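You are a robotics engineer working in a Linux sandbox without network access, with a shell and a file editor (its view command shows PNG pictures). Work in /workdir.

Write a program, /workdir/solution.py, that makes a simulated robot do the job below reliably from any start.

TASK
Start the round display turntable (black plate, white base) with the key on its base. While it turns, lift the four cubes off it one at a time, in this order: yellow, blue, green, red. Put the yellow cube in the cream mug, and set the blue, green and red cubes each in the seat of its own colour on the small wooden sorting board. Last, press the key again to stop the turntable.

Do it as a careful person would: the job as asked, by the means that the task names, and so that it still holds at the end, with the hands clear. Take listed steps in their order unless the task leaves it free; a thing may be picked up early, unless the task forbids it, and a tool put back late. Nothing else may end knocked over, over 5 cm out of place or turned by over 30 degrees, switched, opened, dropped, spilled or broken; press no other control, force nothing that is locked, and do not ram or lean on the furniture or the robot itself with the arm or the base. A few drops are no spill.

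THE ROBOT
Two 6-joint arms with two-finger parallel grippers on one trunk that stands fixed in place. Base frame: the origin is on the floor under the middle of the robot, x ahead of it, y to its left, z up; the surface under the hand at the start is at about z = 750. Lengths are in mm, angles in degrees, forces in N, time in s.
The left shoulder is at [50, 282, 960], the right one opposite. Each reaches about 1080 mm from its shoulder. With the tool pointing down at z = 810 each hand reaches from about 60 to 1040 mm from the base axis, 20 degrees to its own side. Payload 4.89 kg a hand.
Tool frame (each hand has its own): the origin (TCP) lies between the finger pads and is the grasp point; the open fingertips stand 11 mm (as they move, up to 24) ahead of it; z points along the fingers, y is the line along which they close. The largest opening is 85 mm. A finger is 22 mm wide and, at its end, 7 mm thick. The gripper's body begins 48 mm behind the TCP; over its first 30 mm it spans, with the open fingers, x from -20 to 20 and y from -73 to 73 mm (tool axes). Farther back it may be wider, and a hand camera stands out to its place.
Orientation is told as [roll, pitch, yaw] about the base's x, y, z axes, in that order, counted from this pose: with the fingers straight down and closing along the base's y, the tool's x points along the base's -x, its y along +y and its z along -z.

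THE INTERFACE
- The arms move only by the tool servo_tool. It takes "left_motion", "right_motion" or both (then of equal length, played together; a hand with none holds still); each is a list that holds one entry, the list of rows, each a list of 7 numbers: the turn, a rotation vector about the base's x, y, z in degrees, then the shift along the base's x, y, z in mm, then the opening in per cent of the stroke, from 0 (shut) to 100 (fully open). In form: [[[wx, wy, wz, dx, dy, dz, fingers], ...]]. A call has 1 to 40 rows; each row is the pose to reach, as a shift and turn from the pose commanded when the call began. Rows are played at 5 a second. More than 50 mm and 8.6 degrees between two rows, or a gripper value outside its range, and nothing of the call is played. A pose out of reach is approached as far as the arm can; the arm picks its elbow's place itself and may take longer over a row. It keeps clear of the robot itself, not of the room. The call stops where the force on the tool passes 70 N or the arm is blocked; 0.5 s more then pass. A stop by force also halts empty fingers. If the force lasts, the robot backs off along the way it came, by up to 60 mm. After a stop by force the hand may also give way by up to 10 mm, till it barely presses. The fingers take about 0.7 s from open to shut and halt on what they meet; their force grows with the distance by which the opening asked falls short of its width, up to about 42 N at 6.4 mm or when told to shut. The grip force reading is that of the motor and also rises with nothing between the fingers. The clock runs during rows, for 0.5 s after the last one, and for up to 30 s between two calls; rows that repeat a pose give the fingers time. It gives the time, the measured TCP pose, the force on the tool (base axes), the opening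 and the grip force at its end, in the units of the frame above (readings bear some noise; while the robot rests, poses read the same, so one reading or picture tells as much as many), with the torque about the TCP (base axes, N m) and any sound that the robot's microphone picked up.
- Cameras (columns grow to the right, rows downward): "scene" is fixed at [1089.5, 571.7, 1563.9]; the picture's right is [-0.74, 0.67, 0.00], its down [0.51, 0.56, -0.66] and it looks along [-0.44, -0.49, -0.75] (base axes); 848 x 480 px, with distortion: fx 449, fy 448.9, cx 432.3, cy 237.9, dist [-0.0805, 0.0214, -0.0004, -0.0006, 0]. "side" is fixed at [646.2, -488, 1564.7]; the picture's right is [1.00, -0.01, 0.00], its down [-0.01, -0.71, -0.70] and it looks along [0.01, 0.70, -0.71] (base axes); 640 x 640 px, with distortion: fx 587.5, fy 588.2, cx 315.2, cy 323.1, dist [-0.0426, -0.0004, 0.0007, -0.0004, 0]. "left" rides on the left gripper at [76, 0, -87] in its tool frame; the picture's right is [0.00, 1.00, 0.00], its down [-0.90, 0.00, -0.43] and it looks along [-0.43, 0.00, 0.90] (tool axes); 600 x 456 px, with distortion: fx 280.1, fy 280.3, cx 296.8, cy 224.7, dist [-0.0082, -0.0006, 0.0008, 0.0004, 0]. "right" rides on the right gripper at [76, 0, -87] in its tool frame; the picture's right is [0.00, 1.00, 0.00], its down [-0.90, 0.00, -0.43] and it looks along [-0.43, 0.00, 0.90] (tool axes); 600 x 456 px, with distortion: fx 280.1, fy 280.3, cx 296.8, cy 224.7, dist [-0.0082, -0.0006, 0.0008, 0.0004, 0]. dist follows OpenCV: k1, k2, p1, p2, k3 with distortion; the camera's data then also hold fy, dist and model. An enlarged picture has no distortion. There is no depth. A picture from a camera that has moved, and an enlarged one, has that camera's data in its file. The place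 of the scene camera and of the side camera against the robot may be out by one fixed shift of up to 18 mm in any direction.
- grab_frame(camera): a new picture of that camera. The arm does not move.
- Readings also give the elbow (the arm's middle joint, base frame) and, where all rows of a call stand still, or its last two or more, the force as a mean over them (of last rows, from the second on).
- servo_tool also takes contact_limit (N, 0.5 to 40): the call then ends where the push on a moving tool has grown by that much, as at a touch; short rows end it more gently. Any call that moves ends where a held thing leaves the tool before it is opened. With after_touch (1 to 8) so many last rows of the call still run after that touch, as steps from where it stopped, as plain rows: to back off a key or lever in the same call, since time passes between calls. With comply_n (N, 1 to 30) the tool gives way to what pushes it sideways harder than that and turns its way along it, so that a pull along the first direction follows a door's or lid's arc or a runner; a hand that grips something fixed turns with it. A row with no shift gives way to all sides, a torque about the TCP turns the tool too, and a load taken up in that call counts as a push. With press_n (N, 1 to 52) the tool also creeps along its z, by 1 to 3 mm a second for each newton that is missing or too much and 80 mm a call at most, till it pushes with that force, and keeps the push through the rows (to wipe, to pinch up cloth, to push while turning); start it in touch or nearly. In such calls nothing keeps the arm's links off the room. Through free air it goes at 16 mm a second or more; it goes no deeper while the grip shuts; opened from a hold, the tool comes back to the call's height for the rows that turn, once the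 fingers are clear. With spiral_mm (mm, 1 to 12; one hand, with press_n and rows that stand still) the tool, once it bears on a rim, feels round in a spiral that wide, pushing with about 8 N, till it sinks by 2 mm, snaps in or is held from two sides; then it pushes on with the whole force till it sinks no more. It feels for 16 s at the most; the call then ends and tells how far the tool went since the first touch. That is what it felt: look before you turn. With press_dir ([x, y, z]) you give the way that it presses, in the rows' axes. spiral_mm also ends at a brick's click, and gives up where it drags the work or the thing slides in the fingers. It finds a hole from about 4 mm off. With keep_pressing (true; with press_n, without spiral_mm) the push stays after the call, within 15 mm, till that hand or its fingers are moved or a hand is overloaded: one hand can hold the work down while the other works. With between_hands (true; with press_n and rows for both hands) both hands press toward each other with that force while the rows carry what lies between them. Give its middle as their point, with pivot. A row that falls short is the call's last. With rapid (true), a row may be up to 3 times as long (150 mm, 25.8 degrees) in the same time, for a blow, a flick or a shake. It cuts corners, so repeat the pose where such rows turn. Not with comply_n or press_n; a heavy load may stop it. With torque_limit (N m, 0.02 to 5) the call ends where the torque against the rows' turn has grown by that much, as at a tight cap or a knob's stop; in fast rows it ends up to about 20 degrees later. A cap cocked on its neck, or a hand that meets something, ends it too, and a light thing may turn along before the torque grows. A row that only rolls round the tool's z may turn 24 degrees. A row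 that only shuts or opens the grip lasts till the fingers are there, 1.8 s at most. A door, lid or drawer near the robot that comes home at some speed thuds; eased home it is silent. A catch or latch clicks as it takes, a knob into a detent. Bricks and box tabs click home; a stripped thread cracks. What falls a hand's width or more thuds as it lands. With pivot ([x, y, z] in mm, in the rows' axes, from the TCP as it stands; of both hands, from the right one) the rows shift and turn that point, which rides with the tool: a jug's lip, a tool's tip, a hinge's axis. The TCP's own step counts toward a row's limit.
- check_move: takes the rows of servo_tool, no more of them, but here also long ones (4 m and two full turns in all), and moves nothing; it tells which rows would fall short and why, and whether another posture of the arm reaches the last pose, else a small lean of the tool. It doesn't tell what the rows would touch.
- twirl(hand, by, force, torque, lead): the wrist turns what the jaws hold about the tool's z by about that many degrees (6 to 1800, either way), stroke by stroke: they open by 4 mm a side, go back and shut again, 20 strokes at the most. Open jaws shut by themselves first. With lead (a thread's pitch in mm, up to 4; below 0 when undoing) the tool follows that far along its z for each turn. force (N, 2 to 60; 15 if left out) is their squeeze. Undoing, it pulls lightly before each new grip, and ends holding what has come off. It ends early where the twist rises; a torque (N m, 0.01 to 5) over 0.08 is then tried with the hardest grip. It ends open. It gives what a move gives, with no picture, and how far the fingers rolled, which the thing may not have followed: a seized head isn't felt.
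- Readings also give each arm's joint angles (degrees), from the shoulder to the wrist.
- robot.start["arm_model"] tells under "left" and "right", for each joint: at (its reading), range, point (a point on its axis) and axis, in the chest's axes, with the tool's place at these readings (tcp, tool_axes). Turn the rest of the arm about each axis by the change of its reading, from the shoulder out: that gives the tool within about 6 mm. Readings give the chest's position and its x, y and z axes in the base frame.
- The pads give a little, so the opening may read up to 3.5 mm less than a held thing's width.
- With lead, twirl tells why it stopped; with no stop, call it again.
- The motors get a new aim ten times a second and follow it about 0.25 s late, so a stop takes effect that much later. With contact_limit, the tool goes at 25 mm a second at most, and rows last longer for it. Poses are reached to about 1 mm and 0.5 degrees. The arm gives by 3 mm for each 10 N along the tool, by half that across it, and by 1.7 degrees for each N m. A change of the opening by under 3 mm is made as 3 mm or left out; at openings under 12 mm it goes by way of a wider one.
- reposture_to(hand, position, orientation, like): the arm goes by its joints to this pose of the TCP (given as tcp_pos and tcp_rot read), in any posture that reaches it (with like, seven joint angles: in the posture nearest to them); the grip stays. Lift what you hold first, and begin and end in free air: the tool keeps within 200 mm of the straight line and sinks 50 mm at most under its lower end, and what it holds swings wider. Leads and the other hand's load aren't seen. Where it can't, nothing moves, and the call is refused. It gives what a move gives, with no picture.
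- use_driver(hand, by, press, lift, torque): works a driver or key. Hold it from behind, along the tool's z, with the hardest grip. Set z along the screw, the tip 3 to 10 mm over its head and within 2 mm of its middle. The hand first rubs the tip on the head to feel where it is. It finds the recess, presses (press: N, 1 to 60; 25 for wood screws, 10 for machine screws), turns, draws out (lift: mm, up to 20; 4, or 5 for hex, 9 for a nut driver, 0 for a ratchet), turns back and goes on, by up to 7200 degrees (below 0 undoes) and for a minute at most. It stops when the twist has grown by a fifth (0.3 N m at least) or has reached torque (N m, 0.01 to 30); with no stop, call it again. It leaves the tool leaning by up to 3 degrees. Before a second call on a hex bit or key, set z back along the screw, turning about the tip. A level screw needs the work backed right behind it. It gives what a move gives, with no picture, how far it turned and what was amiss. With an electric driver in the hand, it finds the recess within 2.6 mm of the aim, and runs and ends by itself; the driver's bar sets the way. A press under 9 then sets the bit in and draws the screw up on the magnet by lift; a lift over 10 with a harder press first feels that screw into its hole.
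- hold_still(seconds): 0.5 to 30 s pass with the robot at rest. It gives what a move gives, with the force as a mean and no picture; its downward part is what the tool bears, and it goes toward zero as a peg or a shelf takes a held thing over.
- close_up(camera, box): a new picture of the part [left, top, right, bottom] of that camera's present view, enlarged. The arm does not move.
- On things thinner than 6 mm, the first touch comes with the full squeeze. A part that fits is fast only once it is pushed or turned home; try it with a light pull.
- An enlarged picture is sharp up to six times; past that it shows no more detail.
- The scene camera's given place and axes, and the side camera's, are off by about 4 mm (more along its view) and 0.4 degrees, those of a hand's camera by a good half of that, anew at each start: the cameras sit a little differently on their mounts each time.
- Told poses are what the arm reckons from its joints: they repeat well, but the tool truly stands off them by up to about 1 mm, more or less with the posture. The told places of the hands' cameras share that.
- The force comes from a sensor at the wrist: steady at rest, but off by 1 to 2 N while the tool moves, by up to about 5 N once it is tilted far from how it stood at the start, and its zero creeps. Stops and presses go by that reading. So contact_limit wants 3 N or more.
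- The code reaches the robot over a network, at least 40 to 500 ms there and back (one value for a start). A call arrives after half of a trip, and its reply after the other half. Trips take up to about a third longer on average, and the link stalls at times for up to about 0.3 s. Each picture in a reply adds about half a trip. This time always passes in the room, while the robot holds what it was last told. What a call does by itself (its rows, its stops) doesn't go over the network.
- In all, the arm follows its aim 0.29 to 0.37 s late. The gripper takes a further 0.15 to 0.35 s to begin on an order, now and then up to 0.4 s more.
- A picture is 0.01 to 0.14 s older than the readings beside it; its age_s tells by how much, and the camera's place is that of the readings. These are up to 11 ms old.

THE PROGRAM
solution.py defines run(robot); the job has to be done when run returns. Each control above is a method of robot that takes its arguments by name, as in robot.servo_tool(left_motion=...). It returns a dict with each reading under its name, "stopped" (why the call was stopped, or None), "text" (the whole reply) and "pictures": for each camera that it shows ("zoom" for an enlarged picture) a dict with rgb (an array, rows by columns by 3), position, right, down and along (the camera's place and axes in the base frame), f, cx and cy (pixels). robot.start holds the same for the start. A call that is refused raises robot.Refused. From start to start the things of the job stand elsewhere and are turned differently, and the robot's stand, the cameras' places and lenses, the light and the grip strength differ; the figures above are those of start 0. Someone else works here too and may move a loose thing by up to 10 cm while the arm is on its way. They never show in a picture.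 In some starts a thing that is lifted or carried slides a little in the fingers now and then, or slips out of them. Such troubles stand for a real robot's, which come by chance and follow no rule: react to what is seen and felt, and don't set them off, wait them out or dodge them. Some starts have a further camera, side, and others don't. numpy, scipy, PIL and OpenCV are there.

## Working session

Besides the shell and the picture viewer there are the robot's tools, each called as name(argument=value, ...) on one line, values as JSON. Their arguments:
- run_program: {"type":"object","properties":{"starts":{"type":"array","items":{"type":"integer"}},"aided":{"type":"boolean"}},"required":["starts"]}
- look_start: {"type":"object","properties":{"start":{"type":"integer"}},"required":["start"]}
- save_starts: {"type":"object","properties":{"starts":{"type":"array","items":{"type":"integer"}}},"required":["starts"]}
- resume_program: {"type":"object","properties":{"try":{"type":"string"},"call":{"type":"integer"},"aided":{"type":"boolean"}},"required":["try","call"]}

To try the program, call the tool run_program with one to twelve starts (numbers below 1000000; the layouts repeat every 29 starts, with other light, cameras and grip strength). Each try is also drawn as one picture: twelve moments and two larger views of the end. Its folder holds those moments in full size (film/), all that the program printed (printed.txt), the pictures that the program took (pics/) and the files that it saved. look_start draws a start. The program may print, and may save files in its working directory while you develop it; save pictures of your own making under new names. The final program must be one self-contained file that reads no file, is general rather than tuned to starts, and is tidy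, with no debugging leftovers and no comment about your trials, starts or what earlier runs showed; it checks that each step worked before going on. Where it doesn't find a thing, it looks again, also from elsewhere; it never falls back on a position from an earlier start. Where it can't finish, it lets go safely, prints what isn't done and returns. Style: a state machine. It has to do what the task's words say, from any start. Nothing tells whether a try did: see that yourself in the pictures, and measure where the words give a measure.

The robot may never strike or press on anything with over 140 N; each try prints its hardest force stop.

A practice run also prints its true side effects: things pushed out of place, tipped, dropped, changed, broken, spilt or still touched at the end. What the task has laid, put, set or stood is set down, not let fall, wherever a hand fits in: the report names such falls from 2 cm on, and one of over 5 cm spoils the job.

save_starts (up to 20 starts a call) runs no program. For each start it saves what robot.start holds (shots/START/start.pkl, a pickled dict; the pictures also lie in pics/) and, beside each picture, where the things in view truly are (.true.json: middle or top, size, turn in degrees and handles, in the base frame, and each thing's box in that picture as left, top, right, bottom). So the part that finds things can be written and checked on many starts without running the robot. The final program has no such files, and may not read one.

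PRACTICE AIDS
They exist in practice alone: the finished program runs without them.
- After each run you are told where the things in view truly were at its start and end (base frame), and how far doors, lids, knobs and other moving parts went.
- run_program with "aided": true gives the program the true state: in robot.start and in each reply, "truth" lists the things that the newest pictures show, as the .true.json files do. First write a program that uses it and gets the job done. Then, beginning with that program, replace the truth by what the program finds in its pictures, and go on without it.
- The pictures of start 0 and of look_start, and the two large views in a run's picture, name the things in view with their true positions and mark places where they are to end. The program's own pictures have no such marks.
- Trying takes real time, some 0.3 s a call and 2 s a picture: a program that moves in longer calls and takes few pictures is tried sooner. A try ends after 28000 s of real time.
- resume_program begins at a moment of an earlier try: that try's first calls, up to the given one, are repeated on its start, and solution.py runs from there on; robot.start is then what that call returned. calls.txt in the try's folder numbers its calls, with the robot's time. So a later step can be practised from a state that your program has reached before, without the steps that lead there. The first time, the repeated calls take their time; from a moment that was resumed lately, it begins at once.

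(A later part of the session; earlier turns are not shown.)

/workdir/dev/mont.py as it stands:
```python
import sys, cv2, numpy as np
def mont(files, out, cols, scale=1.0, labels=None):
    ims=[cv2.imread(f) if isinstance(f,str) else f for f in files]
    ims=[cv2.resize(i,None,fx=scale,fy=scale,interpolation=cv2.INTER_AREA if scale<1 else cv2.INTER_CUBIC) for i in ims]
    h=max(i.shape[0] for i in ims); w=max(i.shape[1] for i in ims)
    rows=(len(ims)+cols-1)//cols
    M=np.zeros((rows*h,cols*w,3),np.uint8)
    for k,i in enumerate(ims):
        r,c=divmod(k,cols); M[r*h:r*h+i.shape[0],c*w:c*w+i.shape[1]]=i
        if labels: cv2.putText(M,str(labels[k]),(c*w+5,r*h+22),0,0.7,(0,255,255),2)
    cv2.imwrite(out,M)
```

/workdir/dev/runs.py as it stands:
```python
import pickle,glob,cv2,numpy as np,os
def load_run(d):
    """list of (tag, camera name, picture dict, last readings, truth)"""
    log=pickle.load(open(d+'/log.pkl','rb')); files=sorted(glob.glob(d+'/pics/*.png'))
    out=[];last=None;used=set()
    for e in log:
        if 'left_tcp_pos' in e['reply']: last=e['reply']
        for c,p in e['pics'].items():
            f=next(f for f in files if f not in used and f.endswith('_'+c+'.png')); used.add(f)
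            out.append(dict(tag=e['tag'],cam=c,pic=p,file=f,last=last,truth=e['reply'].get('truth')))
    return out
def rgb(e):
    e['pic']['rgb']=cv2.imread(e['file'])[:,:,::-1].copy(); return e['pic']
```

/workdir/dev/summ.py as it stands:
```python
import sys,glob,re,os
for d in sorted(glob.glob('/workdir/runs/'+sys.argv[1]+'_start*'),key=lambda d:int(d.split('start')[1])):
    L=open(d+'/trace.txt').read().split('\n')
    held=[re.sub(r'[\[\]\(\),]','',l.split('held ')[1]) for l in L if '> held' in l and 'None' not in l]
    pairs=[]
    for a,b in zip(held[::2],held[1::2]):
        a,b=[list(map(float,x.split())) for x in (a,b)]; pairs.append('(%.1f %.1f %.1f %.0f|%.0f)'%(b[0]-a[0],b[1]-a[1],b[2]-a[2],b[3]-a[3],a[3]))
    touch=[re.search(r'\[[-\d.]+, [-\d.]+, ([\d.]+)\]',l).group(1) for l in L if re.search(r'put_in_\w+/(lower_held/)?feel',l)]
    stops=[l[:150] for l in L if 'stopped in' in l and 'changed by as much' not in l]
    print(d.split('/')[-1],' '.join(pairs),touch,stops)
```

run_program(starts=[4,5,13,14,15,16,17,18,19,20,21,22])

```text
start 4: the program ran to its end; ended at 219 s after 100 calls; force stops 0; side effects: none; picture: runs/009_start4/film.png
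truly, at the start (base frame, mm): turntable key middle [728.0, -21.0, 772.0], slid to -0.0 (shut 0.0, open 2.0); cube middle [795.0, -88.0, 892.0], turned -135.0 degrees; cocoa mug top [1021.0, -18.0, 757.0], turned 107.0 degrees; cube middle [795.0, -88.0, 862.0], turned -135.0 degrees; blue seat of the sorting board top [573.0, -269.0, 756.0], turned -135.0 degrees; cube middle [795.0, -88.0, 832.0], turned -135.0 degrees; green seat of the sorting board top [612.0, -230.0, 756.0], turned -135.0 degrees; cube middle [795.0, -88.0, 802.0], turned -135.0 degrees; red seat of the sorting board top [651.0, -191.0, 756.0], turned -135.0 degrees; bauble middle [974.0, -483.0, 1032.0], turned -105.0 degrees; barrel plug middle [730.0, -402.0, 755.0], turned 63.0 degrees; ferrite bead middle [785.0, -423.0, 756.0], turned 65.0 degrees; bauble middle [1029.0, -476.0, 1188.0], turned -112.0 degrees; sorting board middle [612.0, -230.0, 758.0], turned -135.0 degrees; bauble middle [1051.0, -400.0, 1110.0], turned -137.0 degrees; bauble middle [1062.0, -359.0, 1032.0], turned -146.0 degrees
truly, at the end (base frame, mm): turntable key middle [728.0, -21.0, 772.0], slid to -0.0 (shut 0.0, open 2.0); cube middle [1030.0, -15.0, 772.0], turned -155.0 degrees; cocoa mug top [1021.0, -18.0, 757.0], turned 107.0 degrees; cube middle [573.0, -270.0, 771.0], turned 45.0 degrees; blue seat of the sorting board top [573.0, -269.0, 756.0], turned -135.0 degrees; cube middle [612.0, -230.0, 771.0], turned 135.0 degrees; green seat of the sorting board top [612.0, -230.0, 756.0], turned -135.0 degrees; cube middle [650.0, -191.0, 771.0], turned -135.0 degrees; red seat of the sorting board top [651.0, -191.0, 756.0], turned -135.0 degrees
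truly, parts that move: turntable key slides from 0 (shut) to 2 (open) mm: -0 at the start, -0 to -0 on the way, -0 at the end; turntable plate turns from 0 (shut) to 360 (open) degrees: -0 at the start, -0 to 4019.7 on the way, 4019.7 at the end; read key slides from 0 (shut) to 2 (open) mm: -0 at the start, -0 to -0 on the way, -0 at the end
rim [-1.3 -0.9  0. ] 0.87
The yellow cube is in the mug.
The blue cube is in the blue seat.
The green cube is in the green seat.
The red cube is in the red seat.
The job is done.

start 5: the program ran to its end; ended at 195 s after 100 calls; force stops 0; side effects: none; picture: runs/009_start5/film.png
truly, at the start (base frame, mm): turntable key middle [805.0, 163.0, 772.0], slid to -0.0 (shut 0.0, open 2.0); cube middle [873.0, 95.0, 892.0], turned -135.0 degrees; cocoa mug top [1083.0, 202.0, 757.0], turned 102.0 degrees; cube middle [873.0, 95.0, 862.0], turned -135.0 degrees; blue seat of the sorting board top [650.0, -85.0, 756.0], turned -135.0 degrees; cube middle [873.0, 95.0, 832.0], turned -135.0 degrees; green seat of the sorting board top [689.0, -47.0, 756.0], turned -135.0 degrees; cube middle [873.0, 95.0, 802.0], turned -135.0 degrees; red seat of the sorting board top [728.0, -8.0, 756.0], turned -135.0 degrees; sorting board middle [689.0, -47.0, 758.0], turned -135.0 degrees
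truly, at the end (base frame, mm): turntable key middle [805.0, 163.0, 772.0], slid to -0.0 (shut 0.0, open 2.0); cube middle [1078.0, 197.0, 778.0], turned 166.0 degrees; cocoa mug top [1083.0, 202.0, 757.0], turned 102.0 degrees; cube middle [650.0, -85.0, 771.0], turned -135.0 degrees; blue seat of the sorting board top [650.0, -85.0, 756.0], turned -135.0 degrees; cube middle [688.0, -46.0, 771.0], turned -135.0 degrees; green seat of the sorting board top [689.0, -47.0, 756.0], turned -135.0 degrees; cube middle [728.0, -7.0, 771.0], turned -135.0 degrees; red seat of the sorting board top [728.0, -8.0, 756.0], turned -135.0 degrees; turntable plate middle [873.0, 95.0, 784.0], turned to 3644.8 degrees (shut 0.0, open 360.0); display turntable middle [861.0, 106.0, 765.0], turned -135.0 degrees; mug middle [1080.0, 220.0, 797.0], turned 102.0 degrees; sorting board middle [689.0, -47.0, 758.0], turned -135.0 degrees; read key middle [1240.0, 310.0, 776.0], slid to -0.0 (shut 0.0, open 2.0)
truly, parts that move: turntable key slides from 0 (shut) to 2 (open) mm: -0 at the start, -0 to -0 on the way, -0 at the end; turntable plate turns from 0 (shut) to 360 (open) degrees: -0 at the start, -0 to 3644.8 on the way, 3644.8 at the end; read key slides from 0 (shut) to 2 (open) mm: -0 at the start, -0 to -0 on the way, -0 at the end
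rim [-0.7  0.3  0. ] 0.65
The yellow cube is in the mug.
The blue cube is in the blue seat.
The green cube is in the green seat.
The red cube is in the red seat.
The job is done.

start 13: the program ran to its end; ended at 197 s after 100 calls; force stops 0; side effects: none; picture: runs/009_start13/film.png
truly, at the start (base frame, mm): turntable key middle [675.0, 103.0, 772.0], slid to -0.0 (shut 0.0, open 2.0); cube middle [742.0, 35.0, 892.0], turned -135.0 degrees; cocoa mug top [966.0, 37.0, 757.0], turned -18.0 degrees; cube middle [742.0, 35.0, 862.0], turned -135.0 degrees; blue seat of the sorting board top [520.0, -145.0, 756.0], turned -135.0 degrees; cube middle [742.0, 35.0, 832.0], turned -135.0 degrees; green seat of the sorting board top [559.0, -106.0, 756.0], turned -135.0 degrees; cube middle [742.0, 35.0, 802.0], turned -135.0 degrees; red seat of the sorting board top [598.0, -67.0, 756.0], turned -135.0 degrees; barrel plug middle [765.0, -295.0, 755.0], turned 63.0 degrees; ferrite bead middle [820.0, -317.0, 756.0], turned 65.0 degrees; bauble middle [1009.0, -377.0, 1032.0], turned -105.0 degrees; sorting board middle [559.0, -106.0, 758.0], turned -135.0 degrees; turntable plate middle [742.0, 35.0, 784.0], turned to 0.0 degrees (shut 0.0, open 360.0); bauble middle [1087.0, -293.0, 1110.0], turned -137.0 degrees; bauble middle [1064.0, -370.0, 1188.0], turned -112.0 degrees
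truly, at the end (base frame, mm): turntable key middle [675.0, 103.0, 772.0], slid to -0.0 (shut 0.0, open 2.0); cube middle [973.0, 34.0, 772.0], turned 159.0 degrees; cube middle [520.0, -145.0, 771.0], turned -135.0 degrees; blue seat of the sorting board top [520.0, -145.0, 756.0], turned -135.0 degrees; cube middle [559.0, -107.0, 771.0], turned -135.0 degrees; green seat of the sorting board top [559.0, -106.0, 756.0], turned -135.0 degrees; cube middle [597.0, -67.0, 771.0], turned -135.0 degrees; red seat of the sorting board top [598.0, -67.0, 756.0], turned -135.0 degrees
truly, parts that move: turntable key slides from 0 (shut) to 2 (open) mm: -0 at the start, -0 to -0 on the way, -0 at the end; turntable plate turns from 0 (shut) to 360 (open) degrees: 0 at the start, 0 to 3608.8 on the way, 3608.8 at the end; read key slides from 0 (shut) to 2 (open) mm: -0 at the start, -0 to -0 on the way, -0 at the end
rim [0.2 0.1 0. ] 0.38
The yellow cube is in the mug.
The blue cube is in the blue seat.
The green cube is in the green seat.
The red cube is in the red seat.
The job is done.

start 14: the program ran to its end; ended at 201 s after 100 calls; force stops 0; side effects: none; picture: runs/009_start14/film.png
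truly, at the start (base frame, mm): turntable key middle [588.0, 190.0, 772.0], slid to -0.0 (shut 0.0, open 2.0); cube middle [655.0, 122.0, 892.0], turned -135.0 degrees; cocoa mug top [937.0, 149.0, 757.0], turned -86.0 degrees; cube middle [655.0, 122.0, 862.0], turned -135.0 degrees; blue seat of the sorting board top [433.0, -58.0, 756.0], turned -135.0 degrees; cube middle [655.0, 122.0, 832.0], turned -135.0 degrees; green seat of the sorting board top [472.0, -19.0, 756.0], turned -135.0 degrees; cube middle [655.0, 122.0, 802.0], turned -135.0 degrees; red seat of the sorting board top [511.0, 20.0, 756.0], turned -135.0 degrees; sorting board middle [472.0, -19.0, 758.0], turned -135.0 degrees; turntable plate middle [655.0, 122.0, 784.0], turned to -0.0 degrees (shut 0.0, open 360.0)
truly, at the end (base frame, mm): turntable key middle [588.0, 190.0, 772.0], slid to -0.0 (shut 0.0, open 2.0); cube middle [943.0, 149.0, 772.0], turned 160.0 degrees; cube middle [433.0, -58.0, 771.0], turned -45.0 degrees; blue seat of the sorting board top [433.0, -58.0, 756.0], turned -135.0 degrees; cube middle [472.0, -19.0, 771.0], turned -46.0 degrees; green seat of the sorting board top [472.0, -19.0, 756.0], turned -135.0 degrees; cube middle [510.0, 20.0, 771.0], turned -45.0 degrees; red seat of the sorting board top [511.0, 20.0, 756.0], turned -135.0 degrees
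truly, parts that move: turntable key slides from 0 (shut) to 2 (open) mm: -0 at the start, -0 to -0 on the way, -0 at the end; turntable plate turns from 0 (shut) to 360 (open) degrees: -0 at the start, -0 to 3720.2 on the way, 3720.2 at the end; read key slides from 0 (shut) to 2 (open) mm: -0 at the start, -0 to -0 on the way, -0 at the end
rim [-0.8 -0.4  0. ] 0.38
The yellow cube is in the mug.
The blue cube is in the blue seat.
The green cube is in the green seat.
The red cube is in the red seat.
The job is done.

start 15: the program ran to its end; ended at 257 s after 121 calls; force stops 0; side effects: none; picture: runs/009_start15/film.png
truly, at the start (base frame, mm): turntable key middle [561.0, -81.0, 772.0], slid to -0.0 (shut 0.0, open 2.0); cube middle [629.0, -148.0, 892.0], turned -135.0 degrees; cocoa mug top [925.0, 129.0, 757.0], turned 43.0 degrees; cube middle [629.0, -148.0, 862.0], turned -135.0 degrees; blue seat of the sorting board top [407.0, -329.0, 756.0], turned -135.0 degrees; cube middle [629.0, -148.0, 832.0], turned -135.0 degrees; green seat of the sorting board top [446.0, -290.0, 756.0], turned -135.0 degrees; cube middle [629.0, -148.0, 802.0], turned -135.0 degrees; red seat of the sorting board top [484.0, -251.0, 756.0], turned -135.0 degrees; sorting board middle [446.0, -290.0, 758.0], turned -135.0 degrees; barrel plug middle [730.0, -401.0, 755.0], turned 63.0 degrees; turntable plate middle [629.0, -148.0, 784.0], turned to 0.0 degrees (shut 0.0, open 360.0)
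truly, at the end (base frame, mm): turntable key middle [561.0, -81.0, 772.0], slid to -0.0 (shut 0.0, open 2.0); cube middle [927.0, 126.0, 772.0], turned 73.0 degrees; cocoa mug top [925.0, 129.0, 757.0], turned 43.0 degrees; cube middle [406.0, -329.0, 771.0], turned -44.0 degrees; blue seat of the sorting board top [407.0, -329.0, 756.0], turned -135.0 degrees; cube middle [444.0, -289.0, 771.0], turned 45.0 degrees; green seat of the sorting board top [446.0, -290.0, 756.0], turned -135.0 degrees; cube middle [484.0, -251.0, 771.0], turned 45.0 degrees; red seat of the sorting board top [484.0, -251.0, 756.0], turned -135.0 degrees
truly, parts that move: turntable key slides from 0 (shut) to 2 (open) mm: -0 at the start, -0 to -0 on the way, -0 at the end; turntable plate turns from 0 (shut) to 360 (open) degrees: 0 at the start, 0 to 4952.3 on the way, 4952.3 at the end; read key slides from 0 (shut) to 2 (open) mm: -0 at the start, -0 to -0 on the way, -0 at the end
rim [-0.5 -0.2  0. ] 0.4
The yellow cube is in the mug.
The blue cube is in the blue seat.
PLACE: the green seat is not seen where it was expected
The green cube is in the green seat.
The red cube is in the red seat.
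The job is done.

start 16: the program ran to its end; ended at 228 s after 101 calls; force stops 0; side effects: none; picture: runs/009_start16/film.png
truly, at the start (base frame, mm): turntable key middle [771.0, -64.0, 772.0], slid to -0.0 (shut 0.0, open 2.0); cube middle [839.0, -132.0, 892.0], turned -135.0 degrees; cocoa mug top [990.0, 133.0, 757.0], turned -159.0 degrees; cube middle [839.0, -132.0, 862.0], turned -135.0 degrees; blue seat of the sorting board top [617.0, -313.0, 756.0], turned -135.0 degrees; cube middle [839.0, -132.0, 832.0], turned -135.0 degrees; green seat of the sorting board top [655.0, -274.0, 756.0], turned -135.0 degrees; cube middle [839.0, -132.0, 802.0], turned -135.0 degrees; red seat of the sorting board top [694.0, -235.0, 756.0], turned -135.0 degrees; sorting board middle [655.0, -274.0, 758.0], turned -135.0 degrees; barrel plug middle [730.0, -402.0, 755.0], turned 63.0 degrees; bauble middle [974.0, -483.0, 1032.0], turned -105.0 degrees; ferrite bead middle [785.0, -423.0, 756.0], turned 65.0 degrees; bauble middle [1029.0, -476.0, 1188.0], turned -112.0 degrees; bauble middle [1051.0, -400.0, 1110.0], turned -137.0 degrees
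truly, at the end (base frame, mm): turntable key middle [771.0, -64.0, 772.0], slid to -0.0 (shut 0.0, open 2.0); cube middle [992.0, 134.0, 772.0], turned 78.0 degrees; cocoa mug top [990.0, 133.0, 757.0], turned -159.0 degrees; cube middle [617.0, -313.0, 771.0], turned 45.0 degrees; blue seat of the sorting board top [617.0, -313.0, 756.0], turned -135.0 degrees; cube middle [655.0, -274.0, 771.0], turned 135.0 degrees; green seat of the sorting board top [656.0, -274.0, 756.0], turned -135.0 degrees; cube middle [694.0, -236.0, 771.0], turned -135.0 degrees; red seat of the sorting board top [694.0, -235.0, 756.0], turned -135.0 degrees
truly, parts that move: turntable key slides from 0 (shut) to 2 (open) mm: -0 at the start, -0 to -0 on the way, -0 at the end; turntable plate turns from 0 (shut) to 360 (open) degrees: -0 at the start, -0 to 4310.6 on the way, 4310.6 at the end; read key slides from 0 (shut) to 2 (open) mm: -0 at the start, -0 to -0 on the way, -0 at the end
rim [0.  0.4 0. ] 0.5
The yellow cube is in the mug.
The blue cube is in the blue seat.
The green cube is in the green seat.
The red cube is in the red seat.
The job is done.

start 17: the program ran to its end; ended at 197 s after 100 calls; force stops 0; side effects: none; picture: runs/009_start17/film.png
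truly, at the start (base frame, mm): turntable key middle [685.0, 22.0, 772.0], slid to -0.0 (shut 0.0, open 2.0); cube middle [753.0, -46.0, 892.0], turned -135.0 degrees; cocoa mug top [1006.0, -27.0, 757.0], turned -48.0 degrees; cube middle [753.0, -46.0, 862.0], turned -135.0 degrees; blue seat of the sorting board top [530.0, -226.0, 756.0], turned -135.0 degrees; cube middle [753.0, -46.0, 832.0], turned -135.0 degrees; green seat of the sorting board top [569.0, -187.0, 756.0], turned -135.0 degrees; cube middle [753.0, -46.0, 802.0], turned -135.0 degrees; red seat of the sorting board top [608.0, -148.0, 756.0], turned -135.0 degrees; sorting board middle [569.0, -187.0, 758.0], turned -135.0 degrees; barrel plug middle [765.0, -437.0, 755.0], turned 63.0 degrees; ferrite bead middle [820.0, -459.0, 756.0], turned 65.0 degrees; turntable plate middle [753.0, -46.0, 784.0], turned to 0.0 degrees (shut 0.0, open 360.0); display turntable middle [742.0, -35.0, 765.0], turned -135.0 degrees
truly, at the end (base frame, mm): turntable key middle [685.0, 22.0, 772.0], slid to -0.0 (shut 0.0, open 2.0); cube middle [1002.0, -28.0, 772.0], turned 113.0 degrees; cocoa mug top [1006.0, -27.0, 757.0], turned -48.0 degrees; cube middle [530.0, -227.0, 771.0], turned -45.0 degrees; blue seat of the sorting board top [530.0, -226.0, 756.0], turned -135.0 degrees; cube middle [569.0, -187.0, 771.0], turned -45.0 degrees; green seat of the sorting board top [569.0, -187.0, 756.0], turned -135.0 degrees; cube middle [608.0, -149.0, 771.0], turned -45.0 degrees; red seat of the sorting board top [608.0, -148.0, 756.0], turned -135.0 degrees
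truly, parts that move: turntable key slides from 0 (shut) to 2 (open) mm: -0 at the start, -0 to -0 on the way, -0 at the end; turntable plate turns from 0 (shut) to 360 (open) degrees: 0 at the start, 0 to 3646.3 on the way, 3646.3 at the end; read key slides from 0 (shut) to 2 (open) mm: -0 at the start, -0 to -0 on the way, -0 at the end
rim [ 0.4 -0.   0. ] 0.55
The yellow cube is in the mug.
The blue cube is in the blue seat.
The green cube is in the green seat.
The red cube is in the red seat.
The job is done.

start 18: the program ran to its end; ended at 198 s after 100 calls; force stops 0; side effects: none; picture: runs/009_start18/film.png
truly, at the start (base frame, mm): turntable key middle [433.0, 550.0, 772.0], slid to -0.0 (shut 0.0, open 2.0); cube middle [529.0, 550.0, 892.0], turned -90.0 degrees; cocoa mug top [727.0, 778.0, 757.0], turned 82.0 degrees; cube middle [529.0, 550.0, 862.0], turned -90.0 degrees; blue seat of the sorting board top [499.0, 265.0, 756.0], turned -90.0 degrees; cube middle [529.0, 550.0, 832.0], turned -90.0 degrees; green seat of the sorting board top [499.0, 320.0, 756.0], turned -90.0 degrees; cube middle [529.0, 550.0, 802.0], turned -90.0 degrees; red seat of the sorting board top [499.0, 375.0, 756.0], turned -90.0 degrees; turntable plate middle [529.0, 550.0, 784.0], turned to 0.0 degrees (shut 0.0, open 360.0); display turntable middle [513.0, 550.0, 765.0], turned -90.0 degrees; sorting board middle [499.0, 320.0, 758.0], turned -90.0 degrees
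truly, at the end (base frame, mm): turntable key middle [433.0, 550.0, 772.0], slid to -0.0 (shut 0.0, open 2.0); cube middle [728.0, 775.0, 772.0], turned -149.0 degrees; cocoa mug top [727.0, 778.0, 757.0], turned 82.0 degrees; cube middle [498.0, 265.0, 771.0], turned 0.0 degrees; blue seat of the sorting board top [499.0, 265.0, 756.0], turned -90.0 degrees; cube middle [499.0, 321.0, 771.0], turned 0.0 degrees; green seat of the sorting board top [499.0, 320.0, 756.0], turned -90.0 degrees; cube middle [499.0, 375.0, 771.0], turned 0.0 degrees; red seat of the sorting board top [499.0, 375.0, 756.0], turned -90.0 degrees; turntable plate middle [529.0, 550.0, 784.0], turned to 3715.4 degrees (shut 0.0, open 360.0); display turntable middle [513.0, 550.0, 765.0], turned -90.0 degrees
truly, parts that move: turntable key slides from 0 (shut) to 2 (open) mm: -0 at the start, -0 to -0 on the way, -0 at the end; turntable plate turns from 0 (shut) to 360 (open) degrees: 0 at the start, 0 to 3715.4 on the way, 3715.4 at the end; read key slides from 0 (shut) to 2 (open) mm: -0 at the start, -0 to -0 on the way, -0 at the end
rim [-0.6 -0.5  0. ] 0.3
The yellow cube is in the mug.
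The blue cube is in the blue seat.
The green cube is in the green seat.
The red cube is in the red seat.
The job is done.

start 19: the program ran to its end; ended at 222 s after 100 calls; force stops 0; side effects: none; picture: runs/009_start19/film.png
truly, at the start (base frame, mm): turntable key middle [580.0, 9.0, 772.0], slid to -0.0 (shut 0.0, open 2.0); cube middle [648.0, -59.0, 892.0], turned -135.0 degrees; cocoa mug top [841.0, 15.0, 757.0], turned -126.0 degrees; cube middle [648.0, -59.0, 862.0], turned -135.0 degrees; blue seat of the sorting board top [425.0, -240.0, 756.0], turned -135.0 degrees; cube middle [648.0, -59.0, 832.0], turned -135.0 degrees; green seat of the sorting board top [464.0, -201.0, 756.0], turned -135.0 degrees; cube middle [648.0, -59.0, 802.0], turned -135.0 degrees; red seat of the sorting board top [503.0, -162.0, 756.0], turned -135.0 degrees; barrel plug middle [730.0, -331.0, 755.0], turned 63.0 degrees; bauble middle [974.0, -412.0, 1032.0], turned -105.0 degrees; ferrite bead middle [785.0, -353.0, 756.0], turned 65.0 degrees; bauble middle [1029.0, -405.0, 1188.0], turned -112.0 degrees; wooden reindeer middle [938.0, -663.0, 936.0], turned -135.0 degrees; fairy light middle [864.0, -576.0, 752.0]; sorting board middle [464.0, -201.0, 758.0], turned -135.0 degrees
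truly, at the end (base frame, mm): turntable key middle [580.0, 9.0, 772.0], slid to -0.0 (shut 0.0, open 2.0); cube middle [842.0, 17.0, 772.0], turned -147.0 degrees; cocoa mug top [841.0, 15.0, 757.0], turned -126.0 degrees; cube middle [425.0, -240.0, 771.0], turned 135.0 degrees; blue seat of the sorting board top [425.0, -240.0, 756.0], turned -135.0 degrees; cube middle [464.0, -201.0, 771.0], turned -135.0 degrees; green seat of the sorting board top [464.0, -201.0, 756.0], turned -135.0 degrees; cube middle [503.0, -162.0, 771.0], turned -45.0 degrees; red seat of the sorting board top [503.0, -162.0, 756.0], turned -135.0 degrees
truly, parts that move: turntable key slides from 0 (shut) to 2 (open) mm: -0 at the start, -0 to -0 on the way, -0 at the end; turntable plate turns from 0 (shut) to 360 (open) degrees: 0 at the start, 0 to 4114.7 on the way, 4114.7 at the end; read key slides from 0 (shut) to 2 (open) mm: -0 at the start, -0 to -0 on the way, -0 at the end
rim [-0.6 -0.   0. ] 0.45
The yellow cube is in the mug.
The blue cube is in the blue seat.
The green cube is in the green seat.
The red cube is in the red seat.
The job is done.

start 20: the program ran to its end; ended at 245 s after 100 calls; force stops 0; side effects: none; picture: runs/009_start20/film.png
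truly, at the start (base frame, mm): turntable key middle [613.0, 165.0, 772.0], slid to -0.0 (shut 0.0, open 2.0); cube middle [681.0, 97.0, 892.0], turned -135.0 degrees; cocoa mug top [955.0, 104.0, 757.0], turned -77.0 degrees; cube middle [681.0, 97.0, 862.0], turned -135.0 degrees; blue seat of the sorting board top [458.0, -83.0, 756.0], turned -135.0 degrees; cube middle [681.0, 97.0, 832.0], turned -135.0 degrees; green seat of the sorting board top [497.0, -45.0, 756.0], turned -135.0 degrees; cube middle [681.0, 97.0, 802.0], turned -135.0 degrees; red seat of the sorting board top [536.0, -6.0, 756.0], turned -135.0 degrees; sorting board middle [497.0, -45.0, 758.0], turned -135.0 degrees; turntable plate middle [681.0, 97.0, 784.0], turned to -0.0 degrees (shut 0.0, open 360.0); display turntable middle [670.0, 108.0, 765.0], turned -135.0 degrees; barrel plug middle [800.0, -402.0, 755.0], turned 63.0 degrees
truly, at the end (base frame, mm): turntable key middle [613.0, 165.0, 772.0], slid to -0.0 (shut 0.0, open 2.0); cube middle [964.0, 101.0, 772.0], turned -17.0 degrees; cube middle [458.0, -83.0, 771.0], turned -45.0 degrees; blue seat of the sorting board top [458.0, -83.0, 756.0], turned -135.0 degrees; cube middle [497.0, -45.0, 771.0], turned 135.0 degrees; green seat of the sorting board top [497.0, -45.0, 756.0], turned -135.0 degrees; cube middle [536.0, -6.0, 771.0], turned -45.0 degrees; red seat of the sorting board top [536.0, -6.0, 756.0], turned -135.0 degrees
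truly, parts that move: turntable key slides from 0 (shut) to 2 (open) mm: -0 at the start, -0 to -0 on the way, -0 at the end; turntable plate turns from 0 (shut) to 360 (open) degrees: -0 at the start, -0 to 4593.7 on the way, 4593.7 at the end; read key slides from 0 (shut) to 2 (open) mm: -0 at the start, -0 to -0 on the way, -0 at the end
rim [-0.1 -0.3  0. ] 0.52
The yellow cube is in the mug.
The blue cube is in the blue seat.
The green cube is in the green seat.
The red cube is in the red seat.
The job is done.

start 21: the program ran to its end; ended at 220 s after 101 calls; force stops 0; side effects: none; picture: runs/009_start21/film.png
truly, at the start (base frame, mm): turntable key middle [696.0, 54.0, 772.0], slid to -0.0 (shut 0.0, open 2.0); cube middle [764.0, -14.0, 892.0], turned -135.0 degrees; cocoa mug top [1003.0, 246.0, 757.0], turned -90.0 degrees; cube middle [764.0, -14.0, 862.0], turned -135.0 degrees; blue seat of the sorting board top [541.0, -194.0, 756.0], turned -135.0 degrees; cube middle [764.0, -14.0, 832.0], turned -135.0 degrees; green seat of the sorting board top [580.0, -155.0, 756.0], turned -135.0 degrees; cube middle [764.0, -14.0, 802.0], turned -135.0 degrees; red seat of the sorting board top [619.0, -117.0, 756.0], turned -135.0 degrees; sorting board middle [580.0, -155.0, 758.0], turned -135.0 degrees; barrel plug middle [800.0, -331.0, 755.0], turned 63.0 degrees; turntable plate middle [764.0, -14.0, 784.0], turned to 0.0 degrees (shut 0.0, open 360.0); ferrite bead middle [856.0, -353.0, 756.0], turned 65.0 degrees; display turntable middle [752.0, -3.0, 765.0], turned -135.0 degrees
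truly, at the end (base frame, mm): turntable key middle [696.0, 54.0, 772.0], slid to -0.0 (shut 0.0, open 2.0); cube middle [1011.0, 245.0, 772.0], turned 79.0 degrees; cocoa mug top [1003.0, 246.0, 757.0], turned -90.0 degrees; cube middle [541.0, -194.0, 771.0], turned -135.0 degrees; blue seat of the sorting board top [541.0, -194.0, 756.0], turned -135.0 degrees; cube middle [579.0, -155.0, 771.0], turned -45.0 degrees; green seat of the sorting board top [580.0, -155.0, 756.0], turned -135.0 degrees; cube middle [618.0, -116.0, 771.0], turned -44.0 degrees; red seat of the sorting board top [619.0, -117.0, 756.0], turned -135.0 degrees
truly, parts that move: turntable key slides from 0 (shut) to 2 (open) mm: -0 at the start, -0 to -0 on the way, -0 at the end; turntable plate turns from 0 (shut) to 360 (open) degrees: 0 at the start, 0 to 4127.7 on the way, 4127.7 at the end; read key slides from 0 (shut) to 2 (open) mm: -0 at the start, -0 to -0 on the way, -0 at the end
rim [-0.4 -0.1  0. ] 0.52
The yellow cube is in the mug.
The blue cube is in the blue seat.
The green cube is in the green seat.
The red cube is in the red seat.
The job is done.

start 22: the program ran to its end; ended at 237 s after 101 calls; force stops 0; side effects: none; picture: runs/009_start22/film.png
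truly, at the start (base frame, mm): turntable key middle [791.0, -83.0, 772.0], slid to -0.0 (shut 0.0, open 2.0); cube middle [858.0, -151.0, 892.0], turned -135.0 degrees; cocoa mug top [1006.0, 135.0, 757.0], turned 40.0 degrees; cube middle [858.0, -151.0, 862.0], turned -135.0 degrees; blue seat of the sorting board top [636.0, -332.0, 756.0], turned -135.0 degrees; cube middle [858.0, -151.0, 832.0], turned -135.0 degrees; green seat of the sorting board top [675.0, -293.0, 756.0], turned -135.0 degrees; cube middle [858.0, -151.0, 802.0], turned -135.0 degrees; red seat of the sorting board top [714.0, -254.0, 756.0], turned -135.0 degrees; sorting board middle [675.0, -293.0, 758.0], turned -135.0 degrees; barrel plug middle [730.0, -401.0, 755.0], turned 63.0 degrees
truly, at the end (base frame, mm): turntable key middle [791.0, -83.0, 772.0], slid to -0.0 (shut 0.0, open 2.0); cube middle [1014.0, 132.0, 772.0], turned 73.0 degrees; cocoa mug top [1006.0, 135.0, 757.0], turned 40.0 degrees; cube middle [635.0, -332.0, 771.0], turned 135.0 degrees; blue seat of the sorting board top [636.0, -332.0, 756.0], turned -135.0 degrees; cube middle [674.0, -293.0, 771.0], turned -135.0 degrees; green seat of the sorting board top [675.0, -293.0, 756.0], turned -135.0 degrees; cube middle [713.0, -255.0, 771.0], turned -45.0 degrees; red seat of the sorting board top [714.0, -254.0, 756.0], turned -135.0 degrees
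truly, parts that move: turntable key slides from 0 (shut) to 2 (open) mm: -0 at the start, -0 to -0 on the way, -0 at the end; turntable plate turns from 0 (shut) to 360 (open) degrees: 0 at the start, 0 to 4446.4 on the way, 4446.4 at the end; read key slides from 0 (shut) to 2 (open) mm: -0 at the start, -0 to -0 on the way, -0 at the end
rim [-0.1  0.2  0. ] 0.72
The yellow cube is in the mug.
The blue cube is in the blue seat.
The green cube is in the green seat.
The red cube is in the red seat.
The job is done.
```

```bash
cd /workdir/dev; python summ.py 009; grep -n "green" ../runs/009_start15/trace.txt | cut -c1-150 | sed -n 12,60p; python -c "
from mont import mont
from runs import load_run
f=[e['file'] for e in load_run('/workdir/runs/009_start15') if 'green' in e['tag']][1:]
g=[next(e['file'] for e in load_run('/workdir/runs/009_start%d'%i) if 'put_in_mug' in e['tag']) for i in (4,13,18)]
g+=[next(e['file'] for e in load_run('/workdir/runs/009_start%d'%i) if 'check' in e['tag']) for i in (4,5,18)]
f=f[:6]+g
mont(f,'/tmp/m.png',3,0.9,[x[-22:] for x in f])"
```

```text
009_start4 (1.2 0.1 0.2 0|45) (-0.6 0.3 0.4 0|0) (-0.6 0.4 1.0 0|0) (-1.4 -0.1 0.7 0|0) ['842.2', '792.0', '791.8', '792.0'] []
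009_start5 (-0.3 -0.0 -0.7 0|45) (0.2 -0.1 0.0 0|0) (0.8 -0.1 0.2 0|0) (-0.6 -0.0 -0.1 0|0) ['842.8', '791.7', '791.8', '791.6'] []
009_start13 (0.6 0.0 1.8 0|24) (-0.9 -0.0 2.5 0|0) (-0.5 -0.3 3.2 0|0) (-0.5 0.0 5.2 0|0) ['832.7', '794.1', '795.2', '796.8'] []
009_start14 (-0.4 0.0 1.0 0|9) (-0.6 0.1 2.1 0|0) (-0.7 -0.0 1.2 0|0) (-0.7 0.2 2.1 0|0) ['829.2', '792.7', '792.2', '793.1'] []
009_start15 (-0.3 0.3 0.4 0|9) (-0.8 0.1 0.7 0|0) (-1.5 -0.1 4.0 0|0) (1.7 0.0 -4.5 0|0) ['828.9', '792.4', '795.2', '793.2'] []
009_start16 (-0.2 0.1 1.4 0|24) (-0.8 0.1 2.4 0|0) (-0.5 0.1 1.2 0|0) (-0.4 0.0 0.1 0|0) ['833.1', '793.7', '792.0', '791.7'] []
009_start17 (-0.9 0.1 4.4 0|33) (-2.1 -0.3 2.1 0|0) (-1.2 0.1 2.3 0|0) (-1.7 0.1 1.4 0|0) ['838.4', '793.0', '793.2', '792.3'] []
009_start18 (0.6 0.0 0.9 0|0) (-0.7 -0.1 2.3 0|0) (0.1 -0.0 0.0 0|0) (-0.9 -0.0 0.4 0|0) ['827.1', '793.7', '791.8', '792.1'] []
009_start19 (1.0 0.1 0.5 0|3) (-0.8 -0.1 0.0 0|0) (-0.2 -0.1 3.3 0|0) (-0.5 0.0 0.8 0|0) ['827.6', '792.9', '794.6', '792.3'] []
009_start20 (0.7 0.1 -0.6 0|18) (0.3 -0.1 0.1 0|0) (0.4 -0.0 0.8 0|0) (-0.1 -0.0 -0.1 0|0) ['830.7', '791.1', '792.3', '791.3'] []
009_start21 (-0.8 0.1 0.4 0|24) (-1.2 -0.1 1.0 0|0) (-2.5 -0.3 2.2 0|0) (-1.6 -0.1 0.7 0|0) ['832.9', '791.9', '792.8', '791.7'] []
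009_start22 (-0.2 0.1 0.3 0|27) (-0.4 -0.0 0.3 0|0) (-0.8 0.0 2.0 0|0) (-1.4 -0.0 0.2 0|0) ['834.0', '791.7', '793.4', '791.4'] []
98:61 servo_tool place:green 146.4 left [475.7, -320.3, 859.0] [0.0, -0.2, -44.5] F [-0.4, 0.8, -0.1] gap 30.1  []
100:62 grab_frame place:green
101:63 servo_tool search:green 149.6 left [460.6, -312.6, 1003.8] [0.0, -0.1, -61.1] F [-0.4, 0.6, -0.3] gap 30.1  []
103:64 grab_frame search:green
104:65 grab_frame search/fixed_view:green
105:66 servo_tool search:green 152.0 left [469.9, -297.8, 1004.0] [0.0, -0.1, -60.6] F [-0.2, 0.0, -0.1] gap 30.1  []
106:67 grab_frame search:green
107:68 grab_frame search/fixed_view:green
108:69 servo_tool search:green 154.5 left [461.0, -312.0, 1003.7] [0.0, -0.1, -61.1] F [0.0, 0.9, -0.2] gap 30.1  []
109:70 grab_frame search:green
110:71 servo_tool search/sweep_view:green 159.2 left [558.5, 187.5, 1100.3] [0.2, 0.1, -25.1] F [-0.3, 0.3, -0.5] gap 30.1  []
111:72 grab_frame search/sweep_view:green
112:73 servo_tool search/sweep_view:green 161.9 left [558.1, 187.4, 1100.3] [0.1, -29.8, -25.2] F [-1.3, 0.5, -0.3] gap 30.1  []
113:74 grab_frame search/sweep_view:green
114:75 servo_tool search/sweep_view:green 165.4 left [375.3, -31.2, 1100.2] [0.0, 0.1, -54.8] F [0.0, 1.0, 0.0] gap 30.1  []
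115:76 grab_frame search/sweep_view:green
116:77 servo_tool search/sweep_view:green 168.1 left [375.6, -30.5, 1099.7] [0.0, -29.9, -55.0] F [-1.4, -0.2, -0.4] gap 30.1  []
117:78 grab_frame search/sweep_view:green
118:79 servo_tool search:green 171.6 left [453.4, -304.8, 1003.9] [-0.1, 0.0, -61.7] F [-0.5, 0.5, 0.2] gap 30.1  []
119:80 grab_frame search:green
120:81 servo_tool place:green 174.1 left [456.3, -301.3, 885.0] [0.0, -5.1, -44.5] F [-0.3, 0.7, 0.3] gap 30.1  []
121:        > green seat ([445.2, -290.3, 756.0], 45.4, 0.7)
122:82 grab_frame place:green
123:83 servo_tool place/put_in_seat:green 177.1 left [444.6, -289.0, 831.7] [-0.1, 0.2, -45.0] F [-0.3, 1.1, -0.3] gap 30.1  []
124:        > green seat ([445.3, -290.3, 756.0], 44.9, 0.72)
126:84 servo_tool place/put_in_seat/feel:green 180.8 left [444.0, -289.2, 795.2] [-0.1, 0.2, -45.0] F [0.1, 0.7, 1.9] gap 30.1 stopped in row 14 (left
127:85 servo_tool place/put_in_seat:green 183.0 left [444.0, -289.2, 795.2] [-0.1, 0.2, -45.0] F [0.0, 0.9, 0.2] gap 43.2  []
128:        > green cube ([444.0, -289.2, 765.0], 0.0, 0.0)
130:86 servo_tool place/put_in_seat:green 184.7 left [444.1, -288.9, 830.3] [-0.1, 0.2, -45.0] F [-0.6, 0.9, -0.3] gap 43.2  []
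131:87 servo_tool check:green 186.1 left [454.3, -298.7, 826.3] [0.1, -0.2, -45.0] F [-0.5, 0.6, 0.8] gap 43.2  []
132:88 grab_frame check:green
```

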